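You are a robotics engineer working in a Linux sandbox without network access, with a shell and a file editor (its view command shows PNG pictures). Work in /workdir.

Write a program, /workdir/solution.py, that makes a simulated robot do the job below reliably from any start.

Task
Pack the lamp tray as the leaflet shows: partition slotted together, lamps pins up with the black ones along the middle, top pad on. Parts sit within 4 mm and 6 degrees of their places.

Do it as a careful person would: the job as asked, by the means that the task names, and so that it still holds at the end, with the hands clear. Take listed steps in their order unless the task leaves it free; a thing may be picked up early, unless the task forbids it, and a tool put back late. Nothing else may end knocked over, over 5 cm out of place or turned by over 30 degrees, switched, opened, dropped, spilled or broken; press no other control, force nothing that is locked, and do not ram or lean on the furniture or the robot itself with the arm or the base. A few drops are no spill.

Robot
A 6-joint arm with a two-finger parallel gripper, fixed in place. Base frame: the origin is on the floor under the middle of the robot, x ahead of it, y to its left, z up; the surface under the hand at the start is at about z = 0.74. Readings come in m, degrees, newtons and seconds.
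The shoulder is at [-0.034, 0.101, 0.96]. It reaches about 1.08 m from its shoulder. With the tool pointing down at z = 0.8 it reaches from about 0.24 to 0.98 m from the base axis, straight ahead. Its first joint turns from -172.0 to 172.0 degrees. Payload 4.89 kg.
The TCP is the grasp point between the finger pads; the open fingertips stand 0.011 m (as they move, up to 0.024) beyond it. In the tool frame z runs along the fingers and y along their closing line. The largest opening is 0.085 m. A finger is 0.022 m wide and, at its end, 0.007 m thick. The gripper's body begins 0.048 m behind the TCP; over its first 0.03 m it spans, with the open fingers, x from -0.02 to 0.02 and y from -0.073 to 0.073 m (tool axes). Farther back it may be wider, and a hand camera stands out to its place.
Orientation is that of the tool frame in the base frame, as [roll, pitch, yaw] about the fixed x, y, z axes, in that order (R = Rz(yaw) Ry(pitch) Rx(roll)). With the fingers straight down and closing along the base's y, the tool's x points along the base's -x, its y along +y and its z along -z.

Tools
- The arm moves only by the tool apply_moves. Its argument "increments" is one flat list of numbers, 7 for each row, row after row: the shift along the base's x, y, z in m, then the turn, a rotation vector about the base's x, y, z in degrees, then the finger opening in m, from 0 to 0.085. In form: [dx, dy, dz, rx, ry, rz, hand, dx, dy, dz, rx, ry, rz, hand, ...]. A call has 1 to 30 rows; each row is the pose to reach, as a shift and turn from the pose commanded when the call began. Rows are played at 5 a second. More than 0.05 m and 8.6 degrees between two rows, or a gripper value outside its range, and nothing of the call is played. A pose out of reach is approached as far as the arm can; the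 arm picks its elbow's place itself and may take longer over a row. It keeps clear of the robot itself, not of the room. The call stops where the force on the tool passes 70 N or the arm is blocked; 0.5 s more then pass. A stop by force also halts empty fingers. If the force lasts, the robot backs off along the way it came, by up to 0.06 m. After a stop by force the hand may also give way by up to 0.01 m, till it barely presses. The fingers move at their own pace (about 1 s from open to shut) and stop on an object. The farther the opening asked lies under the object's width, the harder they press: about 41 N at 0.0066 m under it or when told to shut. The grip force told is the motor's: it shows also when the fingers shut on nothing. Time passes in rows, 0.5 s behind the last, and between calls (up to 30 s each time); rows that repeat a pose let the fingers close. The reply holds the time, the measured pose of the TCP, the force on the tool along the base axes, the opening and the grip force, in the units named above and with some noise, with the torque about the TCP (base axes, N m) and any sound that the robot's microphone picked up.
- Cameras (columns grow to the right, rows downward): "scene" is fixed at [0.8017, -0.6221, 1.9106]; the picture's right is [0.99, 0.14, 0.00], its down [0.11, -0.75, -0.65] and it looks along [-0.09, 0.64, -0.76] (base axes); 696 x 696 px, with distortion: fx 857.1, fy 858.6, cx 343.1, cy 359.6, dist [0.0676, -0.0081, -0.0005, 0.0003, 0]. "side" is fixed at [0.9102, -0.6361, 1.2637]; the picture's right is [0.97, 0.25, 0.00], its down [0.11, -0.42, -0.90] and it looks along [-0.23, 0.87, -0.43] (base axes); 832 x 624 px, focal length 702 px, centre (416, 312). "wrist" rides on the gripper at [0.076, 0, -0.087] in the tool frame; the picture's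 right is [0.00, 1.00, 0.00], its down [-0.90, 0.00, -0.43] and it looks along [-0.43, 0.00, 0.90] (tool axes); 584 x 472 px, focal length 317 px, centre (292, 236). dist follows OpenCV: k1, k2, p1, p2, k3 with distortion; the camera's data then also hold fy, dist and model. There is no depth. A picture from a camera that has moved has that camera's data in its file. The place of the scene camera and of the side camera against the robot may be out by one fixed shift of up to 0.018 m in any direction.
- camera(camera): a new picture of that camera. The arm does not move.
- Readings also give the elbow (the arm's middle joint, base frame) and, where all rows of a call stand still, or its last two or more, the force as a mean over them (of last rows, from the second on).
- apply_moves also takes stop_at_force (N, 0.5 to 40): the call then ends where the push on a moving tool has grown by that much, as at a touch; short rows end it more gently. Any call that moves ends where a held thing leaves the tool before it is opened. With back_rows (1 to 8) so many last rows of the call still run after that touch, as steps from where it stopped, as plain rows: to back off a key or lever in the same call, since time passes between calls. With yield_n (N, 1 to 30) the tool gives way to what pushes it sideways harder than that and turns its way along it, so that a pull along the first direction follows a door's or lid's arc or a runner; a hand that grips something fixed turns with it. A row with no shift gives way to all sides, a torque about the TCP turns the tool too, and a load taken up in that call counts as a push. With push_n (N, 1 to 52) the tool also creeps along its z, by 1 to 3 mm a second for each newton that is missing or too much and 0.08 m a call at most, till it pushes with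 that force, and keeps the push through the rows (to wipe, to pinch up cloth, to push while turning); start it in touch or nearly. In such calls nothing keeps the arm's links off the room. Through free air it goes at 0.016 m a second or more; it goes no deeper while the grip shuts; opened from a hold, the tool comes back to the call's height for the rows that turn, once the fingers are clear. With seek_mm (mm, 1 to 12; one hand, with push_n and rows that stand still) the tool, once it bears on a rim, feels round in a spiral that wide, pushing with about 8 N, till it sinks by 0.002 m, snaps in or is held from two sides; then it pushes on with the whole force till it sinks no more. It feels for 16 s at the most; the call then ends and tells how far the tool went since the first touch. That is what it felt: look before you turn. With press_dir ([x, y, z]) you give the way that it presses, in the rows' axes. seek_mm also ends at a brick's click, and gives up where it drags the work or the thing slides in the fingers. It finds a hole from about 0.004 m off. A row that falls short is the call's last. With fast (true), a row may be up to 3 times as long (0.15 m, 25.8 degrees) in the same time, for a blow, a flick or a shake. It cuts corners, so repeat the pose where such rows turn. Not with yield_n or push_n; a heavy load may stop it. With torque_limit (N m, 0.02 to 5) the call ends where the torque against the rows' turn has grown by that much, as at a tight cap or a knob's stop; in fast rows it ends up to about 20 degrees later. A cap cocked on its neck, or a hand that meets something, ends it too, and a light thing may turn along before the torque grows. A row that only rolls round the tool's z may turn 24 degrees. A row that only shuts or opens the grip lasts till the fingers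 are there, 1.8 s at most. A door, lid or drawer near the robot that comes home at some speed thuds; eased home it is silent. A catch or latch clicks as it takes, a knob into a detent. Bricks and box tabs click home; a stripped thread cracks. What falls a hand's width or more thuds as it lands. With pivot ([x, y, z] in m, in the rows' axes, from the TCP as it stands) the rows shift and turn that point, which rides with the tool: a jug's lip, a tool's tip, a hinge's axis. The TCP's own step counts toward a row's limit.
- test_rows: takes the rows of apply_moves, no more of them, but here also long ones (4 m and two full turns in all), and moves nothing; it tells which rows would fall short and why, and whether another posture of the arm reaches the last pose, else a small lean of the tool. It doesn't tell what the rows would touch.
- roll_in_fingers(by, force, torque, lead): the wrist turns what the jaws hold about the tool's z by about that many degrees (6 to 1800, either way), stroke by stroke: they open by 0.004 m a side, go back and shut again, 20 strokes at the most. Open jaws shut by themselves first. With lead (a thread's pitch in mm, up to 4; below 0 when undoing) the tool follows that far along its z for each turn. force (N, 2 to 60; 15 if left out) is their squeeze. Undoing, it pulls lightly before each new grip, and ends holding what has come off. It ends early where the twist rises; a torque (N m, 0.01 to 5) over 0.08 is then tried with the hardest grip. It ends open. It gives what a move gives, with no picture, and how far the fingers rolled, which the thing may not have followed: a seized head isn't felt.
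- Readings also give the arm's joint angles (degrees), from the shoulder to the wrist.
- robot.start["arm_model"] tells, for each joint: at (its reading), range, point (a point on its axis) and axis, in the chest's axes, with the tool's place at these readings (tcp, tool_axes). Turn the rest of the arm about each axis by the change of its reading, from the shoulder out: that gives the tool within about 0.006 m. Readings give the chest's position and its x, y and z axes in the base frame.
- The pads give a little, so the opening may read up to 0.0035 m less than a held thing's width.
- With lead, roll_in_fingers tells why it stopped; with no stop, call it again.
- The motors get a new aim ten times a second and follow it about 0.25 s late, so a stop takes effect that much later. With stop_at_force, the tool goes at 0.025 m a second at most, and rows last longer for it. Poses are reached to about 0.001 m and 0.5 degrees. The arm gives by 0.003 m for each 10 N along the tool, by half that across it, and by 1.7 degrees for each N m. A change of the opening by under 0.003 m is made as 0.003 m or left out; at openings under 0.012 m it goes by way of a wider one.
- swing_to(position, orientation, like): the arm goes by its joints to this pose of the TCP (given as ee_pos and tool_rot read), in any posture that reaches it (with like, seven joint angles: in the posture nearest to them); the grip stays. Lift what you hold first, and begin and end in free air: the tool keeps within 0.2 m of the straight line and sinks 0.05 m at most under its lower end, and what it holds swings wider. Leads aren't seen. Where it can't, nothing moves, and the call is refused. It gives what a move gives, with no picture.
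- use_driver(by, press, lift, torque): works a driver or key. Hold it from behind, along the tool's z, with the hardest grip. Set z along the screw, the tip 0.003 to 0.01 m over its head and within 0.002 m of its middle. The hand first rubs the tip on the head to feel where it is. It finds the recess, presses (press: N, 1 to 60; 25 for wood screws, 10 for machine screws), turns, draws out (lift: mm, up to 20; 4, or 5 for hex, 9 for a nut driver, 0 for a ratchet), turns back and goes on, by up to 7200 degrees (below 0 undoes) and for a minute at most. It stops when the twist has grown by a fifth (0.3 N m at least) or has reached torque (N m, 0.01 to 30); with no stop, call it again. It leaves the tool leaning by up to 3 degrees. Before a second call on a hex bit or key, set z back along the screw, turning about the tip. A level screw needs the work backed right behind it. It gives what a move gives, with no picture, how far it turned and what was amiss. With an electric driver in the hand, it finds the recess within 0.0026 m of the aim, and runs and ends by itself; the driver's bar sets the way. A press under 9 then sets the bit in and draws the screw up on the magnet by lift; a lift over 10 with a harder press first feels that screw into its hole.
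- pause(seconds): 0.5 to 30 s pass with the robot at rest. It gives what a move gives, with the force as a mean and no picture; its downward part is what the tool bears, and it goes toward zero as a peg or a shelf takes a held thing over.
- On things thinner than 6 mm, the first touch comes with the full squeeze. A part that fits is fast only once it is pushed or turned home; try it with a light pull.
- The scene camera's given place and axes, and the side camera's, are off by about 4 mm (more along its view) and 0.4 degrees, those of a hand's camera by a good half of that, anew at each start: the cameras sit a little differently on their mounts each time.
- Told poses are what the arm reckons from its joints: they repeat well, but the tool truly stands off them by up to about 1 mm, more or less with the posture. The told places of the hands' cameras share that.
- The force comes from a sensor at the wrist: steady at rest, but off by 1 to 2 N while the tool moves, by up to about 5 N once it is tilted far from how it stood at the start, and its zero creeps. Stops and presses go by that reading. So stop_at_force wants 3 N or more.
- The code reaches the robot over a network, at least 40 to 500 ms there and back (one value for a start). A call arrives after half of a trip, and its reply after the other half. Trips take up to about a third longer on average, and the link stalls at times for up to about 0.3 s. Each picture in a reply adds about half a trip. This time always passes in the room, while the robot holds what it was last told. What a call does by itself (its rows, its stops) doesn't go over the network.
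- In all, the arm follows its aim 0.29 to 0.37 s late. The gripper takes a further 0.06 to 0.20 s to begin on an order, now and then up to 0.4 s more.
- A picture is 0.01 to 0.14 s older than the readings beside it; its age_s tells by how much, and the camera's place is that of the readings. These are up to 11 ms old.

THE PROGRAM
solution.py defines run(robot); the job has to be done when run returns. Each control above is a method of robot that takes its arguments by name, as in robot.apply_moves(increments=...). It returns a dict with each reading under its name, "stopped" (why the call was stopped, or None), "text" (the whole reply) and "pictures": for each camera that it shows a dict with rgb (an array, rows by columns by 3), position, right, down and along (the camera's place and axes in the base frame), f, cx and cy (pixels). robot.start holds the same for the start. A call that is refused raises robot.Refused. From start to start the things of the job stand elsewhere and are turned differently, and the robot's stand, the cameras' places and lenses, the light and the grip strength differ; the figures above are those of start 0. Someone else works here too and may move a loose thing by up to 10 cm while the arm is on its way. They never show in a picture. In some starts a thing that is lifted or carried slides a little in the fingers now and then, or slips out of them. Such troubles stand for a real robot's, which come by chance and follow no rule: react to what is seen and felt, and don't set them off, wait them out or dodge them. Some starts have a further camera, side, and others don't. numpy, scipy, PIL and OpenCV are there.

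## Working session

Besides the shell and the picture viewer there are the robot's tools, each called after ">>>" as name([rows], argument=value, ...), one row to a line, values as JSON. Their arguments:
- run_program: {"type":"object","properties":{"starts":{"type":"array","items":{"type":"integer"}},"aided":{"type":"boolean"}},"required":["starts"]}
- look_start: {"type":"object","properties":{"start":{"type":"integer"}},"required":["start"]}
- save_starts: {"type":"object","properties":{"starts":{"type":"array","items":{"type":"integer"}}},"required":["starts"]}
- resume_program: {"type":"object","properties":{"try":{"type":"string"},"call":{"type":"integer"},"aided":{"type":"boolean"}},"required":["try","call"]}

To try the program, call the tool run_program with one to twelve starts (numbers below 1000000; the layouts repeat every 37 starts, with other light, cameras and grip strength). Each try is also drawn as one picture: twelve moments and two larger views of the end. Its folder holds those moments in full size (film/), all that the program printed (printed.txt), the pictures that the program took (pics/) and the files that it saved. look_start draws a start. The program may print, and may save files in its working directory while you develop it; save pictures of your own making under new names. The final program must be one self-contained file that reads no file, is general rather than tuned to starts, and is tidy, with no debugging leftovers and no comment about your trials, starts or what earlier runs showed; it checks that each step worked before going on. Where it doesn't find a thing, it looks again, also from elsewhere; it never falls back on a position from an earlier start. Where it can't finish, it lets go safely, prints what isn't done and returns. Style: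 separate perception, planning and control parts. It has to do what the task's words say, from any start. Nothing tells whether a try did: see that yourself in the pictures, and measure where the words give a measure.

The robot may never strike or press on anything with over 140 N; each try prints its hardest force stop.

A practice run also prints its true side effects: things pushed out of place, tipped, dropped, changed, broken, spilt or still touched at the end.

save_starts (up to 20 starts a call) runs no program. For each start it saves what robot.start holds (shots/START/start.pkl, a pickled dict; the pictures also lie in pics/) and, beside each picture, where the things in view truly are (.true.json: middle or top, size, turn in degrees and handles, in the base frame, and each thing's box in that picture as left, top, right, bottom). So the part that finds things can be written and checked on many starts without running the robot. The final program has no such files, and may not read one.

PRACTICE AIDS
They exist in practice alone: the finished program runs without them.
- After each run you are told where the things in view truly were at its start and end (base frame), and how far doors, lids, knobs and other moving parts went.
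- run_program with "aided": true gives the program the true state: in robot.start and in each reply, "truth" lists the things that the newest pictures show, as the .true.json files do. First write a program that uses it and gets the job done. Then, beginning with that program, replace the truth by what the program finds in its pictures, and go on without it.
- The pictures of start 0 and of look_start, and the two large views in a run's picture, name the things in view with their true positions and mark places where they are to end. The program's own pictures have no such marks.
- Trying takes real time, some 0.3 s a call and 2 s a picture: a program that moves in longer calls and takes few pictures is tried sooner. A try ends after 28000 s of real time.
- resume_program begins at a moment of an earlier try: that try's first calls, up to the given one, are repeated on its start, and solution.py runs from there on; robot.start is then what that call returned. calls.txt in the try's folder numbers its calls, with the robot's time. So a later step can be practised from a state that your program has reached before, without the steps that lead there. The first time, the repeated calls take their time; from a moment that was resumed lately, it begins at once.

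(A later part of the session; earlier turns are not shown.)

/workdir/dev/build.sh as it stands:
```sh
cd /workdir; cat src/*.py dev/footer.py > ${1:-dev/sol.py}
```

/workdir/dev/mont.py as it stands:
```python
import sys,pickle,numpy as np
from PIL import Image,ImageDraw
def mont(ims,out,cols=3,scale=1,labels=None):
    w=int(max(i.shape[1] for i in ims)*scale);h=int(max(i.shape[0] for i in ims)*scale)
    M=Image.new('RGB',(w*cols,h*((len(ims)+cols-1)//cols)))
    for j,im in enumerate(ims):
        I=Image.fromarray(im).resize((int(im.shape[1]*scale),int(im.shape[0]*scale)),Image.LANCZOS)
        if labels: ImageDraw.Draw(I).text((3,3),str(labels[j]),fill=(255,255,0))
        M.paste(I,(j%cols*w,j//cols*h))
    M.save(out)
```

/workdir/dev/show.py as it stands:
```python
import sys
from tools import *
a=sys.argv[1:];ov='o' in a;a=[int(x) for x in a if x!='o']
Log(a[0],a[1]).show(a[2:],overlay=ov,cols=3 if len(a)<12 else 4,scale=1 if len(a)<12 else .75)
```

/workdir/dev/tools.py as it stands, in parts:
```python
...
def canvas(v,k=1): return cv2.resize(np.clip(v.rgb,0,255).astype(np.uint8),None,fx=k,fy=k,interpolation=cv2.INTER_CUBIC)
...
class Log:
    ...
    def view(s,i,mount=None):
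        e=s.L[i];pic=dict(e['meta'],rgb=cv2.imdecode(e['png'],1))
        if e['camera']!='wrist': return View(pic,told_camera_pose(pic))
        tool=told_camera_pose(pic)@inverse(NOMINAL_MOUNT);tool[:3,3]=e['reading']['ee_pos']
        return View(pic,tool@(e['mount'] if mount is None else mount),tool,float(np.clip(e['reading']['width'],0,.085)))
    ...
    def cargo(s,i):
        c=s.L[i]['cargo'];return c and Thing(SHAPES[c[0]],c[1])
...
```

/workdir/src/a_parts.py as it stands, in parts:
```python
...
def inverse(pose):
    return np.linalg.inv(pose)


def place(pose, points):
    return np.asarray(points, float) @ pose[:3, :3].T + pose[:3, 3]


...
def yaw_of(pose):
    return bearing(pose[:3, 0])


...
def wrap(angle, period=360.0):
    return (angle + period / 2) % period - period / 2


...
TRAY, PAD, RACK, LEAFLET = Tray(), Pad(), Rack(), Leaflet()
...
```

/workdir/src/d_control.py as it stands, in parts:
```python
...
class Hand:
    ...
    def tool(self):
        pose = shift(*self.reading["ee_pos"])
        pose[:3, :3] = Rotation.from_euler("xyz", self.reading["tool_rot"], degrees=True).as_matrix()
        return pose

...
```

>>> run_program(starts=[1,6], aided=true)

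```text
start 1: the program ran to its end; ended at 974 s after 492 calls; force stops 0; side effects: none; picture: runs/007_start1/film.png
truly, at the start (base frame, m): lamp tray middle [0.701, 0.151, 0.764], turned -49.0 degrees; long partition strip middle [0.748, -0.129, 0.766], turned -41.0 degrees; long partition strip middle [0.771, -0.103, 0.766], turned -41.0 degrees; short partition strip middle [0.681, -0.206, 0.766], turned -41.0 degrees; short partition strip middle [0.704, -0.18, 0.766], turned -41.0 degrees; short partition strip middle [0.726, -0.155, 0.766], turned -41.0 degrees; white spot lamp middle [0.479, 0.231, 0.769], turned -23.0 degrees; white spot lamp middle [0.258, 0.247, 0.769], turned 122.0 degrees; white spot lamp middle [0.491, 0.02, 0.769], turned -98.0 degrees; white spot lamp middle [0.448, 0.361, 0.769], turned -73.0 degrees; black spot lamp middle [0.314, 0.19, 0.769], turned -153.0 degrees; black spot lamp middle [0.369, 0.286, 0.769], turned 27.0 degrees; black spot lamp middle [0.441, 0.095, 0.769], turned -108.0 degrees; black spot lamp middle [0.594, 0.484, 0.769], turned -99.0 degrees; white spot lamp middle [0.599, 0.046, 0.769], turned 71.0 degrees; white spot lamp middle [0.402, 0.441, 0.769], turned -3.0 degrees
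truly, at the end (base frame, m): lamp tray middle [0.71, 0.146, 0.764], turned -51.0 degrees; long partition strip middle [0.688, 0.128, 0.762], turned -51.0 degrees; long partition strip middle [0.733, 0.164, 0.762], turned -51.0 degrees; short partition strip middle [0.746, 0.101, 0.762], turned 39.0 degrees; short partition strip middle [0.674, 0.19, 0.762], turned 39.0 degrees; short partition strip middle [0.71, 0.146, 0.762], turned 39.0 degrees; white spot lamp middle [0.479, 0.231, 0.769], turned -23.0 degrees; white spot lamp middle [0.258, 0.247, 0.769], turned 122.0 degrees; white spot lamp middle [0.491, 0.02, 0.769], turned -98.0 degrees; white spot lamp middle [0.448, 0.361, 0.769], turned -73.0 degrees; black spot lamp middle [0.314, 0.19, 0.769], turned -153.0 degrees; black spot lamp middle [0.369, 0.286, 0.769], turned 27.0 degrees; black spot lamp middle [0.441, 0.095, 0.769], turned -108.0 degrees; black spot lamp middle [0.594, 0.484, 0.769], turned -99.0 degrees; white spot lamp middle [0.701, 0.25, 0.773], turned 128.0 degrees; white spot lamp middle [0.402, 0.441, 0.769], turned -3.0 degrees
 the commanded pos [0.6954, 0.2494, 0.8581] [-0.1, 0.7, 1.2] [-0.07, 0.0, 0.0] 0.0223
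    lowered 0.0528 (0.0000 0.9000 0.4000) (-0.1300 0.0100 0.0100)
PIC 79 call 431 wrist t 859.3
    lamp [598.4 346.2 740.0 | 0.0 0.0 0.0] [598.2 346.0 740.0 | 0.0 0.0 76.0] 0.2747
PIC 80 call 433 wrist t 863.1
    above [-0.4 -0.4 0.0 | 0.0 0.0 0.0] 1.0000 0.0001
    gripped 0.0223
PIC 81 call 440 wrist t 877.6
    tray [0.4 -0.0 0.0 | 0.0 0.0 -0.0] 0.9476 0.0001
STOP call 443 stopped in row 4: the force on the tool changed by as much as was asked; the commanded pos [0.696, 0.2496, 0.8629] [1.1, 0.6, 2.0] [-0.04, 0.04, 0.01] 0.0223
    lowered 0.0576 (0.8000 0.4000 0.9000) (-0.0500 0.0800 0.0200)
PIC 82 call 447 wrist t 888.5
    tray [0.2 0.6 0.0 | 0.0 0.0 -0.1] 0.9391 0.0001
STOP call 450 stopped in row 4: the force on the tool changed by as much as was asked; the commanded pos [0.6965, 0.2496, 0.8631] [0.4, 1.3, 1.5] [-0.1, -0.04, 0.02] 0.0223
    lowered 0.0578 (0.0000 0.7000 0.6000) (-0.0900 -0.0300 0.0100)
PIC 83 call 454 wrist t 899.2
    tray [0.6 0.4 0.0 | 0.0 0.0 -0.1] 0.9278 0.0001
STOP call 458 stopped in row 5: the force on the tool changed by as much as was asked; the commanded pos [0.6971, 0.2498, 0.8591] [1.1, 0.1, 2.9] [0.01, -0.06, 0.01] 0.0223
    lowered 0.0537 (0.5000 1.1000 2.6000) (0.0100 -0.0300 0.0200)
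PIC 84 call 462 wrist t 912.9
    tray [0.7 0.7 0.0 | 0.0 0.0 -0.2] 0.9375 0.0001
STOP call 465 stopped in row 4: the force on the tool changed by as much as was asked; the commanded pos [0.6987, 0.2486, 0.8588] [0.1, 0.8, 1.5] [-0.11, -0.07, 0.01] 0.0223
    lowered 0.0536 (-0.1000 0.9000 1.1000) (-0.1100 -0.0500 0.0100)
PIC 85 call 469 wrist t 923.7
    tray [0.1 0.1 0.0 | 0.0 0.0 -0.0] 0.9427 0.0001
STOP call 472 stopped in row 4: the force on the tool changed by as much as was asked; the commanded pos [0.6977, 0.2483, 0.859] [-0.1, 0.7, 1.2] [-0.08, -0.04, 0.0] 0.0223
    lowered 0.0537 (-0.4000 0.5000 0.6000) (-0.0600 -0.0700 0.0100)
PIC 86 call 476 wrist t 934.5
    tray [0.4 0.3 0.0 | 0.0 0.0 -0.1] 0.9436 0.0001
STOP call 482 stopped in row 4: the force on the tool changed by as much as was asked; the commanded pos [0.7011, 0.2495, 0.8588] [0.7, 0.6, 3.0] [-0.05, 0.08, 0.03] 0.0223
    lowered 0.0535 (1.1000 0.7000 2.6000) (-0.0400 -0.0300 0.0200)
Not done: a white lamp could not be put into its place
.
.
.
.
.
.
.
.
.
.
.
.
.
.
.
.
.
.
.
.
.
.
.
.
.
.
.
.
.
.
.
.
.
.
.
.
.
.
.
.
SUMMARY packed 5 events []
cpu 16.415510136 calls 492 pics 87

start 6: the program ran to its end; ended at 668 s after 347 calls; force stops 0; side effects: none; picture: runs/007_start6/film.png
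truly, at the start (base frame, m): lamp tray middle [0.675, 0.081, 0.764], turned -32.0 degrees; long partition strip middle [0.936, -0.127, 0.766], turned -49.0 degrees; long partition strip middle [0.962, -0.105, 0.766], turned -49.0 degrees; short partition strip middle [0.86, -0.194, 0.766], turned -49.0 degrees; short partition strip middle [0.885, -0.172, 0.766], turned -49.0 degrees; short partition strip middle [0.911, -0.15, 0.766], turned -49.0 degrees; white spot lamp middle [0.442, 0.194, 0.769], turned -7.0 degrees; white spot lamp middle [0.381, 0.259, 0.769], turned -167.0 degrees; white spot lamp middle [0.551, 0.218, 0.769], turned -135.0 degrees; white spot lamp middle [0.633, 0.386, 0.769], turned -165.0 degrees; black spot lamp middle [0.42, 0.365, 0.769], turned -30.0 degrees; black spot lamp middle [0.577, 0.328, 0.769], turned -51.0 degrees; black spot lamp middle [0.734, 0.543, 0.769], turned -102.0 degrees; black spot lamp middle [0.693, 0.301, 0.769], turned -136.0 degrees; white spot lamp middle [0.479, 0.289, 0.769], turned 161.0 degrees; white spot lamp middle [0.477, 0.423, 0.769], turned -153.0 degrees
truly, at the end (base frame, m): lamp tray middle [0.68, 0.073, 0.764], turned -32.0 degrees; long partition strip middle [0.665, 0.049, 0.762], turned -32.0 degrees; long partition strip middle [0.695, 0.097, 0.762], turned -32.0 degrees; short partition strip middle [0.729, 0.043, 0.762], turned 58.0 degrees; short partition strip middle [0.631, 0.103, 0.762], turned 58.0 degrees; short partition strip middle [0.681, 0.073, 0.762], turned 58.0 degrees; white spot lamp middle [0.442, 0.194, 0.769], turned -7.0 degrees; white spot lamp middle [0.381, 0.259, 0.769], turned -167.0 degrees; white spot lamp middle [0.551, 0.216, 0.769], turned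 -146.0 degrees; white spot lamp middle [0.633, 0.386, 0.769], turned -165.0 degrees; black spot lamp middle [0.42, 0.365, 0.769], turned -30.0 degrees; black spot lamp middle [0.577, 0.328, 0.769], turned -51.0 degrees; black spot lamp middle [0.734, 0.543, 0.769], turned -102.0 degrees; black spot lamp middle [0.693, 0.301, 0.769], turned -136.0 degrees; white spot lamp middle [0.479, 0.289, 0.769], turned 161.0 degrees; white spot lamp middle [0.477, 0.423, 0.769], turned -153.0 degrees
 the commanded pos [0.6355, 0.1681, 0.8581] [-0.6, 0.7, 0.5] [-0.1, -0.05, 0.02] 0.0226
    lowered 0.0525 (-0.6000 0.6000 0.1000) (-0.1200 -0.0700 0.0200)
PIC 58 call 284 wrist t 550.7
    lamp [550.5 216.1 739.7 | 0.0 0.0 0.0] [550.0 215.9 739.7 | 0.0 0.0 34.0] 0.1464
PIC 59 call 286 wrist t 553.1
    above [0.3 0.0 0.0 | 0.0 0.0 0.0] 0.9770 0.0001
    gripped 0.0226
PIC 60 call 293 wrist t 567.9
    tray [0.1 -0.0 0.0 | 0.0 0.0 0.0] 0.9949 0.0000
STOP call 299 stopped in row 4: the force on the tool changed by as much as was asked; the commanded pos [0.6387, 0.1688, 0.8575] [-0.9, -0.1, 1.8] [-0.05, 0.01, 0.01] 0.0226
    lowered 0.0518 (-0.2000 -0.1000 0.4000) (-0.0400 -0.0100 0.0000)
PIC 61 call 303 wrist t 586.4
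    tray [1.3 -1.0 0.0 | 0.0 0.0 0.1] 0.9950 0.0000
STOP call 307 stopped in row 3: the force on the tool changed by as much as was asked; the commanded pos [0.6378, 0.1676, 0.8578] [0.9, 0.4, 0.7] [-0.1, 0.07, 0.01] 0.0226
    lowered 0.0520 (0.7000 0.5000 0.1000) (-0.1000 0.0800 0.0100)
PIC 62 call 311 wrist t 599.6
    tray [0.2 -0.3 0.0 | 0.0 0.0 0.0] 0.9900 0.0000
STOP call 315 stopped in row 3: the force on the tool changed by as much as was asked; the commanded pos [0.6381, 0.1667, 0.8576] [0.3, 0.8, 1.2] [-0.1, 0.02, 0.02] 0.0226
    lowered 0.0519 (-0.1000 0.9000 0.2000) (-0.1000 0.0200 0.0200)
PIC 63 call 319 wrist t 612.8
    tray [0.5 -0.2 0.0 | 0.0 0.0 0.0] 0.9550 0.0000
STOP call 322 stopped in row 3: the force on the tool changed by as much as was asked; the commanded pos [0.6375, 0.1675, 0.8578] [0.1, 0.7, 0.6] [-0.09, 0.03, 0.01] 0.0226
    lowered 0.0520 (0.1000 0.6000 0.3000) (-0.1100 0.0400 0.0100)
PIC 64 call 326 wrist t 623.5
    tray [-0.1 0.0 0.0 | 0.0 0.0 -0.0] 0.9492 0.0000
STOP call 329 stopped in row 3: the force on the tool changed by as much as was asked; the commanded pos [0.639, 0.1674, 0.8577] [0.5, 0.6, 0.1] [-0.09, 0.05, 0.02] 0.0226
    lowered 0.0519 (0.5000 0.6000 0.1000) (-0.1400 0.0800 0.0200)
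PIC 65 call 333 wrist t 634.1
    tray [0.1 0.1 0.0 | 0.0 0.0 -0.0] 0.9700 0.0000
STOP call 336 stopped in row 3: the force on the tool changed by as much as was asked; the commanded pos [0.637, 0.1657, 0.8576] [0.2, 0.3, 0.1] [-0.03, -0.01, 0.02] 0.0226
    lowered 0.0518 (-0.3000 0.1000 0.2000) (-0.0600 -0.0100 0.0200)
Not done: a white lamp could not be put into its place
.
.
.
.
.
.
.
.
.
.
.
.
.
.
.
.
.
.
.
.
.
.
.
.
.
.
.
.
.
.
.
.
.
.
.
.
.
.
.
.
SUMMARY packed 5 events []
cpu 10.22007555 calls 347 pics 66
```

```bash
cd /workdir && for s in 1 6; do grep -v '^STOP\|^\.$' runs/007_start$s/printed.txt | cut -c1-170 | head -112 | grep -v '^PIC' ; grep -B1 'packed lamp' runs/007_start$s/printed.txt | head -12; echo; done
```

```text
    tray search Fit([700.6 154.2 736.7 | 0.0 0.0 131.4] 0.89 0.11mm)
    calibrated [-2.7 0.3 -3.4 | -0.3 -0.0 0.0] [701.5 151.3 740.0 | 0.0 0.0 131.3] 0.8137
    scene offset [ 0.00631607 -0.00645388  0.        ] 0.7313
    rack [897.0 -75.5 740.0 | 0.0 0.0 138.0] (0.5000 0.1667 0.1000 0.1622 0.4175)
    rack [871.0 -53.5 740.0 | 0.0 0.0 -42.0] (0.5000 0.1667 0.1111 0.1250 0.1346)
    rack [898.7 -35.6 740.0 | 0.0 0.0 -42.0] (0.0000 0.0000 0.0000 0.0000 0.5410)
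    rack [870.7 -11.6 740.0 | 0.0 0.0 -42.0] (0.0000 0.0000 0.0000 0.0000 0.4324)
    rack [864.7 -34.0 740.0 | 0.0 0.0 -2.0] (0.0000 0.1429 0.1205 0.1803 0.0000)
    rack [864.7 -68.0 740.0 | 0.0 0.0 178.0] (0.1061 0.1098 0.1633 0.0000 0.0000)
    rack [674.8 -154.4 740.0 | 0.0 0.0 138.0] (0.8028 0.5102 0.5862 0.0000 0.0000)
    rack [706.8 -158.4 740.0 | 0.0 0.0 150.0] (0.1778 0.1404 0.0000 0.0000 0.0000)
    rack [645.4 273.4 740.0 | 0.0 0.0 176.0] (0.0000 0.0000 0.0000 0.0000 0.0000)
    rack [725.8 -154.0 740.0 | 0.0 0.0 -42.0] (0.7111 0.9333 1.0000 0.9423 0.9012)
    rack [725.8 -154.0 740.0 | 0.0 0.0 -41.0] (1.0000 0.9815 0.8491 0.9254 0.9082)
    strip Fit([771.1 -103.2 748.0 | 0.0 0.0 -41.1] 0.91 0.11mm)
    above [-0.1 -0.1 0.0 | 0.0 0.0 -0.0] 0.8646 0.0003
    gripped 0.0029
    tray [-0.1 -0.0 0.0 | 0.0 0.0 0.0] 0.9791 0.0000
    lowered 0.0004 (0.0000 -0.2000 0.8000) (0.0300 0.0100 0.0200)
    packed strip [0.0 0.0 0.3 | -0.0 -0.2 0.0] 0.6053 0.0001
    rack [725.8 -154.0 740.0 | 0.0 0.0 -41.0] (1.0000 0.8235 0.8200 0.8980)
    strip Fit([748.3 -128.5 748.0 | 0.0 0.0 -41.1] 0.90 0.11mm)
    above [0.9 -0.1 0.0 | 0.0 0.0 0.0] 0.8723 0.0003
    gripped 0.0029
    tray [-0.3 -0.1 0.0 | 0.0 0.0 -0.0] 1.0000 0.0000
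    lowered 0.0006 (0.5000 0.2000 0.9000) (-0.0200 0.0900 0.0100)
    packed strip [0.0 0.0 -1.8 | -0.0 -0.5 0.0] 0.6400 0.0001
    rack [725.8 -154.0 740.0 | 0.0 0.0 -41.0] (0.8732 0.6923 0.9778)
    strip Fit([726.2 -154.2 748.0 | 0.0 0.0 -41.1] 0.98 0.11mm)
    above [0.1 -0.1 0.0 | 0.0 0.0 0.0] 0.9333 0.0001
    gripped 0.0029
    tray [0.1 -0.6 0.0 | 0.0 0.0 0.3] 0.9389 0.0000
    lowered 0.0002 (-0.3000 0.2000 1.1000) (-0.0300 -0.0300 0.0100)
    packed strip [-0.0 -0.0 -0.9 | -0.0 0.1 -0.0] 0.7206 0.0001
    rack [725.8 -154.0 740.0 | 0.0 0.0 -41.0] (0.5769 0.9778)
    strip Fit([703.8 -180.1 748.0 | 0.0 0.0 -41.1] 0.98 0.11mm)
    above [-0.1 0.0 0.0 | 0.0 0.0 0.0] 0.7556 0.0001
    gripped 0.0029
    tray [0.1 0.0 0.0 | 0.0 0.0 0.1] 0.9738 0.0000
    lowered 0.0005 (0.5000 0.2000 1.3000) (-0.0200 0.0900 0.0100)
    packed strip [-0.0 0.0 -1.1 | -0.0 0.3 -0.0] 0.8824 0.0001
    rack [725.8 -154.0 740.0 | 0.0 0.0 -41.0] (0.7667)
    strip Fit([681.6 -205.3 748.0 | 0.0 0.0 -41.1] 0.77 0.14mm)
    above [0.2 -0.3 0.0 | 0.0 0.0 0.0] 0.7444 0.0001
    gripped 0.0029
    tray [-0.1 0.1 0.0 | 0.0 0.0 -0.1] 0.9269 0.0000
    lowered 0.0115 (0.4000 0.5000 1.7000) (-0.1100 0.0900 0.0100)
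    pushed 0.0115 (0.5000 0.3000 1.7000) (-0.0100 0.0700 0.0200)
    tray [0.1 -0.7 0.0 | 0.0 0.0 -0.3] 0.9276 0.0000
    lowered 0.0118 (0.6000 0.6000 1.4000) (-0.0300 0.0600 0.0100)
    pushed 0.0118 (0.4000 0.2000 3.0000) (0.0400 -0.0100 0.0000)
    tray [-0.0 -0.6 0.0 | 0.0 0.0 -0.3] 0.9252 0.0000
    lowered 0.0122 (0.4000 0.9000 1.6000) (-0.0500 -0.0200 0.0000)
    pushed 0.0121 (0.2000 0.8000 2.3000) (-0.0200 -0.0300 0.0200)
    tray [0.3 0.5 0.0 | 0.0 0.0 0.1] 0.9318 0.0000
    lowered 0.0115 (0.2000 0.4000 1.3000) (-0.0200 0.0100 0.0100)
    pushed 0.0116 (0.1000 0.1000 1.9000) (-0.0300 -0.0100 -0.0100)
    tray [0.2 -0.2 0.0 | 0.0 0.0 -0.0] 0.9444 0.0000
    lowered 0.0117 (0.0000 0.3000 1.4000) (-0.0900 0.0600 0.0100)
    pushed 0.0119 (0.8000 0.9000 1.7000) (-0.0800 -0.0400 0.0100)
    tray [0.3 -0.8 0.0 | 0.0 0.0 -0.3] 0.9234 0.0000
    lowered 0.0274 (0.4000 0.5000 0.9000) (-0.0400 0.0800 0.0000)
    rack [725.8 -154.0 740.0 | 0.0 0.0 -41.0] (0.7444)
    strip Fit([681.7 -205.5 748.0 | 0.0 0.0 -41.3] 0.74 0.11mm)
    above [-0.0 -0.2 0.0 | 0.0 0.0 0.0] 0.7000 0.0001
    gripped 0.0029
PIC 53 call 241 wrist t 499.7
    packed lamp [5.0 5.0 0.0 | 0.0 0.0 147.0] 0.1915

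    tray search Fit([675.3 82.8 739.9 | 0.0 0.0 148.1] 0.95 0.09mm)
    calibrated [-2.0 -0.6 -0.1 | 0.1 -0.0 -0.1] [675.2 80.7 739.7 | 0.0 0.0 148.2] 0.7961
    scene offset [ 0.01340239 -0.00122376  0.        ] 0.7033
    rack [911.1 -149.5 739.7 | 0.0 0.0 -48.0] (0.8556 1.0000 0.9362 0.9394 0.9419)
    rack [911.1 -151.5 739.7 | 0.0 0.0 -49.0] (1.0000 1.0000 0.9434 0.9296 1.0000)
    strip Fit([962.0 -104.8 747.7 | 0.0 0.0 -48.8] 1.00 0.11mm)
    above [1.1 0.0 0.0 | 0.0 0.0 -0.0] 0.9167 0.0003
    gripped 0.0030
    tray [-0.0 0.0 0.0 | 0.0 0.0 0.0] 0.9959 0.0000
    lowered 0.0009 (0.0000 0.6000 -0.3000) (-0.0900 0.0000 0.0100)
    packed strip [0.0 0.0 -0.0 | -0.0 0.1 -0.0] 0.4737 0.0001
    packed strip [0.0 0.0 -0.3 | -0.0 0.2 -0.0] 0.6538 0.0002
    rack [909.1 -147.5 739.7 | 0.0 0.0 -49.0] (1.0000 0.9231 0.8302 1.0000)
    strip Fit([936.3 -127.0 747.7 | 0.0 0.0 -48.8] 1.00 0.11mm)
    above [0.6 -0.1 0.0 | 0.0 0.0 0.0] 0.9362 0.0003
    gripped 0.0030
    tray [-0.1 -0.1 0.0 | 0.0 0.0 -0.0] 1.0000 0.0000
    lowered 0.0005 (-0.2000 0.4000 -0.3000) (-0.0600 -0.0400 0.0100)
    packed strip [-0.0 0.0 -0.3 | -0.0 -0.7 0.0] 0.6282 0.0001
    rack [911.1 -151.5 739.7 | 0.0 0.0 -49.0] (0.8971 0.7400 1.0000)
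    strip Fit([910.7 -149.8 747.7 | 0.0 0.0 -48.8] 1.00 0.11mm)
    above [-0.2 0.1 0.0 | 0.0 0.0 -0.0] 0.8889 0.0001
    gripped 0.0030
    tray [0.2 0.3 0.0 | 0.0 0.0 0.4] 0.9658 0.0000
    lowered 0.0004 (-0.4000 0.8000 -0.2000) (-0.1200 -0.0400 0.0200)
    packed strip [0.0 0.0 -0.1 | 0.0 0.4 0.0] 0.6176 0.0001
    rack [911.1 -151.5 739.7 | 0.0 0.0 -49.0] (0.6250 0.8889)
    strip Fit([885.1 -172.2 747.7 | 0.0 0.0 -48.7] 0.89 0.11mm)
    above [-0.1 -0.2 0.0 | 0.0 0.0 0.0] 0.9000 0.0001
    gripped 0.0030
    tray [-0.3 -0.0 0.0 | 0.0 0.0 0.0] 0.9690 0.0000
    lowered 0.0007 (0.2000 0.5000 0.0000) (-0.0700 0.0200 0.0100)
    packed strip [0.0 0.0 -0.3 | -0.0 -0.4 0.0] 0.8696 0.0001
    rack [911.1 -151.5 739.7 | 0.0 0.0 -48.0] (0.8000)
    strip Fit([859.3 -194.6 747.7 | 0.0 0.0 -48.6] 0.80 0.11mm)
    above [0.1 0.1 0.0 | 0.0 0.0 -0.0] 0.8444 0.0001
    gripped 0.0030
    tray [0.2 0.2 0.0 | 0.0 0.0 -0.0] 0.9528 0.0000
    lowered 0.0007 (-0.2000 0.7000 -0.1000) (-0.1000 -0.0200 0.0200)
    packed strip [0.0 0.0 -0.9 | 0.0 -0.1 -0.0] 0.7571 0.0001
    lamp [785.9 210.2 739.7 | 0.0 0.0 0.0] [785.9 210.2 739.7 | 0.0 0.0 17.0] 0.2167
    above [1.0 0.4 0.0 | 0.0 0.0 0.0] 0.9770 0.0001
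    gripped 0.0226
    tray [0.3 -0.3 0.0 | 0.0 0.0 -0.0] 0.9881 0.0000
    lowered 0.0002 (0.0000 0.9000 -0.6000) (-0.1400 0.0000 0.0100)
    packed lamp [2.5 4.3 0.0 | 0.0 0.0 87.0] 0.1652
    above [-4.8 2.2 0.0 | 0.0 0.0 0.0] 0.8125 0.0001
    lamp [551.3 218.1 739.7 | 0.0 0.0 0.0] [550.8 217.8 739.7 | 0.0 0.0 48.0] 0.1337
    above [0.4 -0.2 0.0 | 0.0 0.0 -0.0] 0.9770 0.0001
    gripped 0.0226
    tray [-0.2 0.2 0.0 | 0.0 0.0 -0.1] 0.9844 0.0000
    lowered 0.0522 (-0.5000 0.4000 3.1000) (-0.0900 0.0500 0.0100)
    tray [1.6 -1.1 0.0 | 0.0 0.0 0.0] 0.9892 0.0001
    lowered 0.0522 (-0.2000 1.1000 -0.3000) (-0.1300 -0.0200 0.0100)
    tray [0.1 0.1 0.0 | 0.0 0.0 -0.1] 0.9791 0.0001
    lowered 0.0523 (-0.4000 0.6000 0.3000) (-0.1300 -0.0700 0.0100)
    tray [0.3 -0.1 0.0 | 0.0 0.0 0.0] 0.9791 0.0001
    lowered 0.0525 (-0.6000 0.7000 0.0000) (-0.0900 -0.0900 0.0200)
    tray [-0.0 0.0 0.0 | 0.0 0.0 0.0] 0.9839 0.0001
    lowered 0.0523 (0.7000 1.5000 2.3000) (-0.1000 -0.0200 0.0100)
    tray [1.1 -0.3 0.0 | 0.0 0.0 -0.0] 0.9947 0.0001
    lowered 0.0525 (0.2000 0.7000 -0.3000) (-0.1500 0.0200 0.0100)
PIC 38 call 147 wrist t 301.1
    packed lamp [2.5 4.3 0.0 | 0.0 0.0 87.0] 0.1652
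```

```bash
cd /workdir && cat > dev/t15.py <<'E'
from tools import *
L=Log(7,1)
print(json.dumps(L.L[30]['truth'])[:900])
for i in range(len(L)):
    c=L.cargo(i)
    if c and L.L[i]['truth'] and i<54:
        v=L.view(i);held=v.tool@c.pose
        mid=place(held,(0,0,c.shape.HEIGHT/2))
        T=L.L[i]['truth']
        T=T['things'] if isinstance(T,dict) else T
        t=min(T,key=lambda t:np.linalg.norm(np.array(t.get('middle',t.get('top')))-mid))
        print(i,c.shape.name,place(inverse(held),t['middle'])*1e3-(0,0,c.shape.HEIGHT*500),{k:t[k] for k in t if k not in('box','middle')})
E
python3 dev/t15.py; grep -n '^PIC\|lowered\|pushed\|gripped' runs/007_start1/printed.txt | sed -n 48,90p | cut -c1-100
```

```text
[{"name": "lamp tray", "centre": [0.701, 0.151, 0.764], "size": [0.244, 0.175, 0.048], "yaw": -49.0, "tilt": 0, "foot_top_z": [0.74, 0.788]}, {"name": "long partition strip", "centre": [0.679, 0.132, 0.762], "size": [0.236, 0.003, 0.036], "yaw": -48.0, "tilt": 0, "foot_top_z": [0.744, 0.78]}, {"name": "long partition strip", "centre": [0.722, 0.17, 0.762], "size": [0.236, 0.003, 0.036], "yaw": -48.0, "tilt": 0, "foot_top_z": [0.744, 0.78]}, {"name": "short partition strip", "centre": [0.681, -0.206, 0.766], "size": [0.167, 0.003, 0.036], "yaw": -41.0, "tilt": 0, "foot_top_z": [0.748, 0.784]}, {"name": "short partition strip", "centre": [0.704, -0.18, 0.766], "size": [0.167, 0.003, 0.036], "yaw": -41.0, "tilt": 0, "foot_top_z": [0.748, 0.784]}, {"name": "short partition strip", "centre": [0.701, 0.151, 0.762], "size": [0.167, 0.003, 0.036], "yaw": 41.0, "tilt": 0, "foot_top_z": [0.744, 0.
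86:    lowered 0.0115 (0.4000 0.5000 1.7000) (-0.1100 0.0900 0.0100)
88:    pushed 0.0115 (0.5000 0.3000 1.7000) (-0.0100 0.0700 0.0200)
89:PIC 38 call 139 wrist t 286.8
92:    lowered 0.0118 (0.6000 0.6000 1.4000) (-0.0300 0.0600 0.0100)
94:    pushed 0.0118 (0.4000 0.2000 3.0000) (0.0400 -0.0100 0.0000)
95:PIC 39 call 151 wrist t 312.1
98:    lowered 0.0122 (0.4000 0.9000 1.6000) (-0.0500 -0.0200 0.0000)
100:    pushed 0.0121 (0.2000 0.8000 2.3000) (-0.0200 -0.0300 0.0200)
101:PIC 40 call 160 wrist t 329.5
104:    lowered 0.0115 (0.2000 0.4000 1.3000) (-0.0200 0.0100 0.0100)
106:    pushed 0.0116 (0.1000 0.1000 1.9000) (-0.0300 -0.0100 -0.0100)
107:PIC 41 call 169 wrist t 347.0
110:    lowered 0.0117 (0.0000 0.3000 1.4000) (-0.0900 0.0600 0.0100)
112:    pushed 0.0119 (0.8000 0.9000 1.7000) (-0.0800 -0.0400 0.0100)
113:PIC 42 call 181 wrist t 372.4
116:    lowered 0.0274 (0.4000 0.5000 0.9000) (-0.0400 0.0800 0.0000)
118:PIC 43 call 197 wrist t 408.7
121:PIC 44 call 199 wrist t 410.6
123:    gripped 0.0029
124:PIC 45 call 206 wrist t 426.3
126:    lowered 0.0007 (0.1000 0.5000 0.8000) (-0.0700 0.0200 0.0200)
127:PIC 46 call 217 wrist t 454.1
129:PIC 47 call 218 scene t 454.1
130:PIC 48 call 220 wrist t 458.2
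131:PIC 49 call 222 wrist t 461.5
133:PIC 50 call 224 wrist t 463.5
135:PIC 51 call 226 wrist t 466.8
137:    gripped 0.0221
138:PIC 52 call 233 wrist t 481.7
140:    lowered 0.0004 (0.7000 0.1000 0.6000) (-0.0200 0.1100 0.0200)
141:PIC 53 call 241 wrist t 499.7
143:PIC 54 call 244 wrist t 508.7
145:    gripped 0.0221
146:PIC 55 call 252 wrist t 528.1
149:    lowered 0.0439 (2.1000 0.0000 0.2000) (0.0400 0.2400 0.0200)
150:PIC 56 call 259 wrist t 539.5
153:    lowered 0.0437 (1.1000 0.4000 1.0000) (0.0200 0.1000 0.0500)
154:PIC 57 call 266 wrist t 551.0
157:    lowered 0.0433 (1.4000 0.4000 0.2000) (-0.0100 0.1500 0.0500)
158:PIC 58 call 273 wrist t 562.5
161:    lowered 0.0436 (0.9000 0.9000 0.7000) (-0.0600 0.0900 0.0900)
162:PIC 59 call 280 wrist t 573.8
165:    lowered 0.0435 (1.6000 0.8000 1.0000) (-0.0400 0.1800 0.0700)Traceback (most recent call last):
  File "/workdir/dev/t15.py", line 11, in <module>
    t=min(T,key=lambda t:np.linalg.norm(np.array(t.get('middle',t.get('top')))-mid))
  File "/workdir/dev/t15.py", line 11, in <lambda>
    t=min(T,key=lambda t:np.linalg.norm(np.array(t.get('middle',t.get('top')))-mid))
                                        ~~~~~~~~~~~~~~~~~~~~~~~~~~~~~~~~~~~~~~^~~~
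TypeError: unsupported operand type(s) for -: 'NoneType' and 'float'
```

```bash
cd /workdir && cat > dev/inhand.py <<'E'
import sys
from tools import *
L=Log(int(sys.argv[1]),sys.argv[2])
for i in range(len(L)):
    c=L.cargo(i)
    if c and L.L[i]['truth']:
        v=L.view(i);held=v.tool@c.pose
        mid=place(held,(0,0,c.shape.HEIGHT/2 if c.shape is not PAD else 0.019))
        t=min(L.L[i]['truth'],key=lambda t:np.linalg.norm(np.array(t['centre'])-mid))
        e=place(inverse(held),t['centre'])*1e3-place(inverse(held),mid)*1e3
        if np.linalg.norm(e)<30 and (np.linalg.norm(e)>2.5 or t['tilt']>1 or len(sys.argv)>3): print(i,c.shape.name,np.round(e,1),'tilt',t['tilt'],'dyaw %.0f'%wrap(t['yaw']-yaw_of(held),180),t['foot_top_z'])
E
python3 dev/inhand.py 7 1; python3 dev/inhand.py 7 6; python3 dev/show.py 7 1 o 36 37 38 53 54 33
```

```text
37 short strip [ -0.3  -0.6 -12.5] tilt 0 dyaw -0 [0.813, 0.849]
38 short strip [ -0.4   0.6 -13.3] tilt 1 dyaw -1 [0.812, 0.849]
39 short strip [ -0.7   0.  -12.6] tilt 0 dyaw -0 [0.812, 0.848]
40 short strip [ -0.4   0.2 -12.5] tilt 1 dyaw -0 [0.812, 0.849]
41 short strip [ -0.2  -0.4 -12.9] tilt 0 dyaw -0 [0.812, 0.848]
42 short strip [ -0.1   0.1 -12.5] tilt 0 dyaw 0 [0.813, 0.849]
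55 white lamp [ 3.9  5.7 -1.4] tilt 0 dyaw 31 [0.824, 0.883]
56 white lamp [ 4.1  5.3 -1.1] tilt 1 dyaw 31 [0.824, 0.883]
57 white lamp [ 3.1  5.7 -1.4] tilt 0 dyaw 32 [0.824, 0.883]
58 white lamp [ 4.1  5.5 -1.5] tilt 1 dyaw 32 [0.823, 0.884]
59 white lamp [ 3.9  5.5 -1.1] tilt 1 dyaw 32 [0.824, 0.884]
60 white lamp [ 3.3  6.1 -1.2] tilt 1 dyaw 31 [0.823, 0.884]
45 white lamp [-1.1  0.2  5.4] tilt 1 dyaw -4 [0.83, 0.889]
46 white lamp [-1.7  0.3  6.1] tilt 0 dyaw -5 [0.83, 0.89]
47 white lamp [-1.6  0.5  5.8] tilt 1 dyaw -4 [0.83, 0.89]
48 white lamp [-1.2  0.   6.2] tilt 0 dyaw -4 [0.83, 0.889]
49 white lamp [-1.7  0.5  6.1] tilt 0 dyaw -5 [0.83, 0.89]
53 white lamp [-0.9 -0.5  6. ] tilt 1 dyaw -1 [0.83, 0.89]
54 white lamp [-1.  -0.3  5.9] tilt 0 dyaw -1 [0.83, 0.89]
55 white lamp [-1.3 -0.1  6.2] tilt 0 dyaw -4 [0.83, 0.889]
56 white lamp [-1.4 -0.4  5.9] tilt 0 dyaw -4 [0.83, 0.89]
57 white lamp [-0.7 -0.4  6.1] tilt 0 dyaw -4 [0.83, 0.889]
61 white lamp [-0.9 -0.1  6.8] tilt 1 dyaw 1 [0.831, 0.89]
62 white lamp [-0.8  0.1  6.7] tilt 0 dyaw 1 [0.831, 0.89]
63 white lamp [-0.7  0.1  6.4] tilt 0 dyaw 1 [0.831, 0.89]
64 white lamp [-0.7 -0.1  6.4] tilt 0 dyaw 1 [0.83, 0.89]
65 white lamp [-0.4  0.6  6.8] tilt 0 dyaw 0 [0.831, 0.89]
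```

View /workdir/v/a.png

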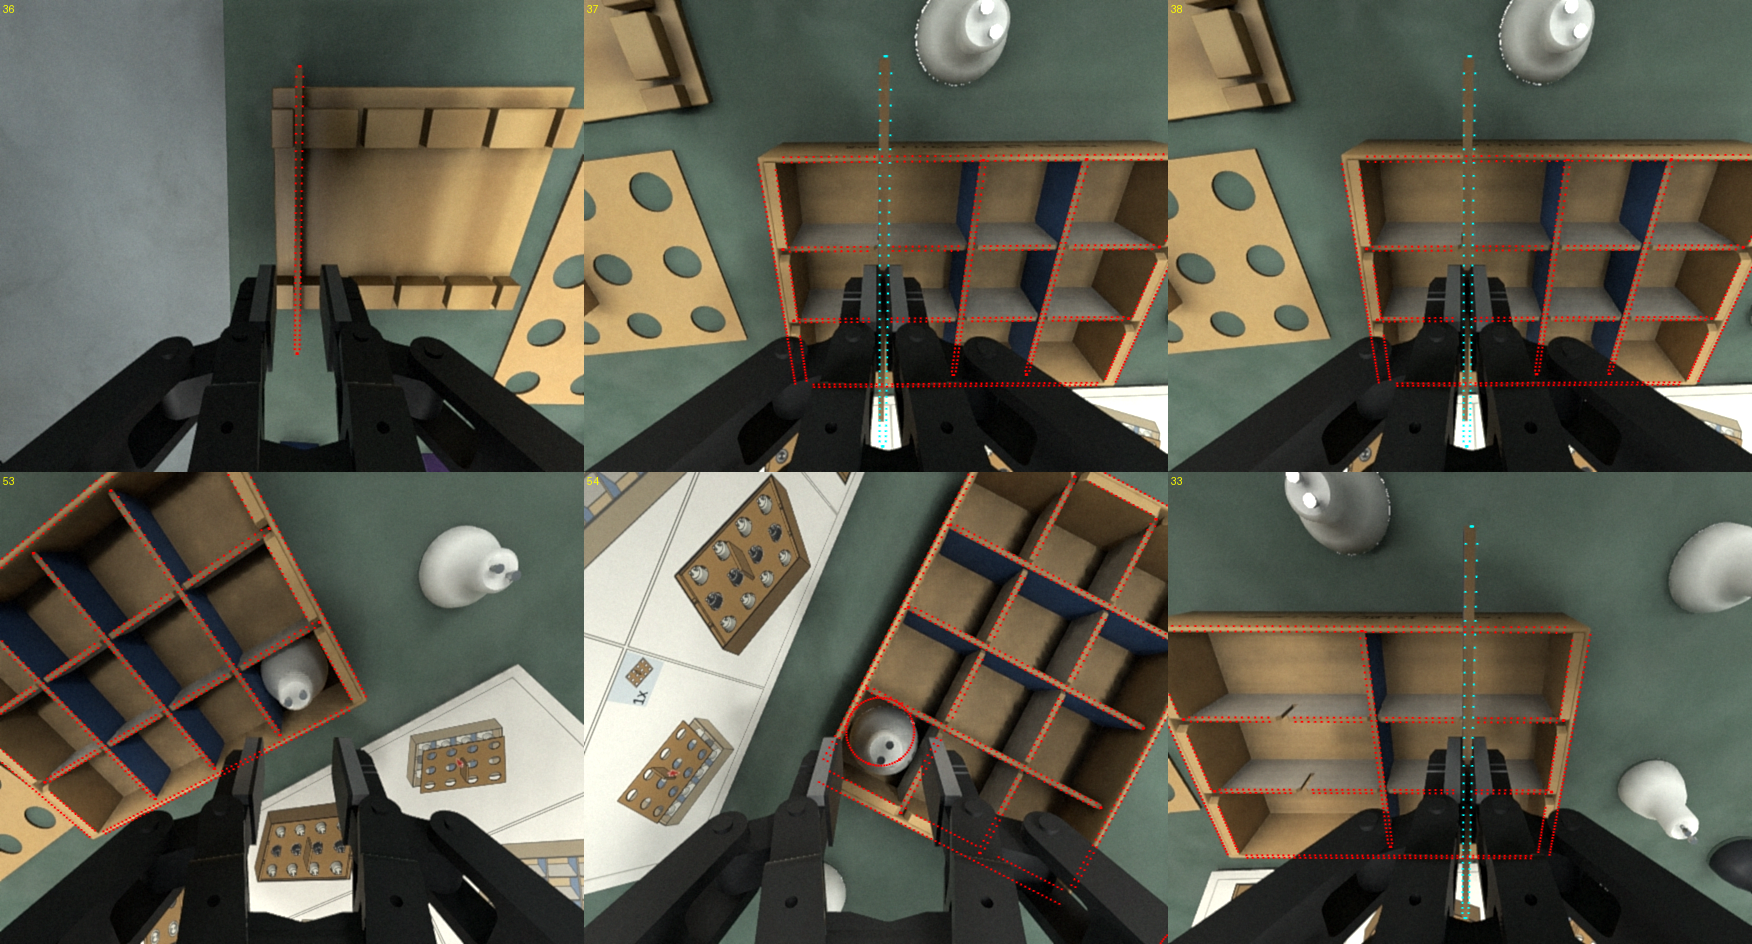

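```bash
cd /workdir
grep -B1 'packed strip' runs/007_start1/printed.txt runs/007_start6/printed.txt | grep PIC | cut -c1-60
cat > dev/t16.py <<'E'
from tools import *
ims=[]
for st in (1,6):
    L=Log(7,st);txt=open(L.dir+'/printed.txt').read()
    for i in map(int,re.findall(r'PIC (\d+) .*\n    packed strip',txt)):
        ims.append(canvas(L.view(i)))
mont(ims[:9],'/workdir/v/a.png',3,1)
E
python3 dev/t16.py
```

```text
runs/007_start1/printed.txt-PIC 22 call 53 wrist t 101.7
runs/007_start1/printed.txt-PIC 26 call 73 wrist t 144.7
runs/007_start1/printed.txt-PIC 30 call 97 wrist t 199.4
runs/007_start1/printed.txt-PIC 34 call 117 wrist t 242.8
runs/007_start1/printed.txt-PIC 46 call 217 wrist t 454.1
runs/007_start6/printed.txt-PIC 15 call 39 wrist t 73.4
runs/007_start6/printed.txt-PIC 16 call 41 wrist t 76.2
runs/007_start6/printed.txt-PIC 20 call 63 wrist t 123.5
runs/007_start6/printed.txt-PIC 24 call 84 wrist t 171.2
runs/007_start6/printed.txt-PIC 28 call 104 wrist t 214.2
runs/007_start6/printed.txt-PIC 32 call 126 wrist t 263.0
```

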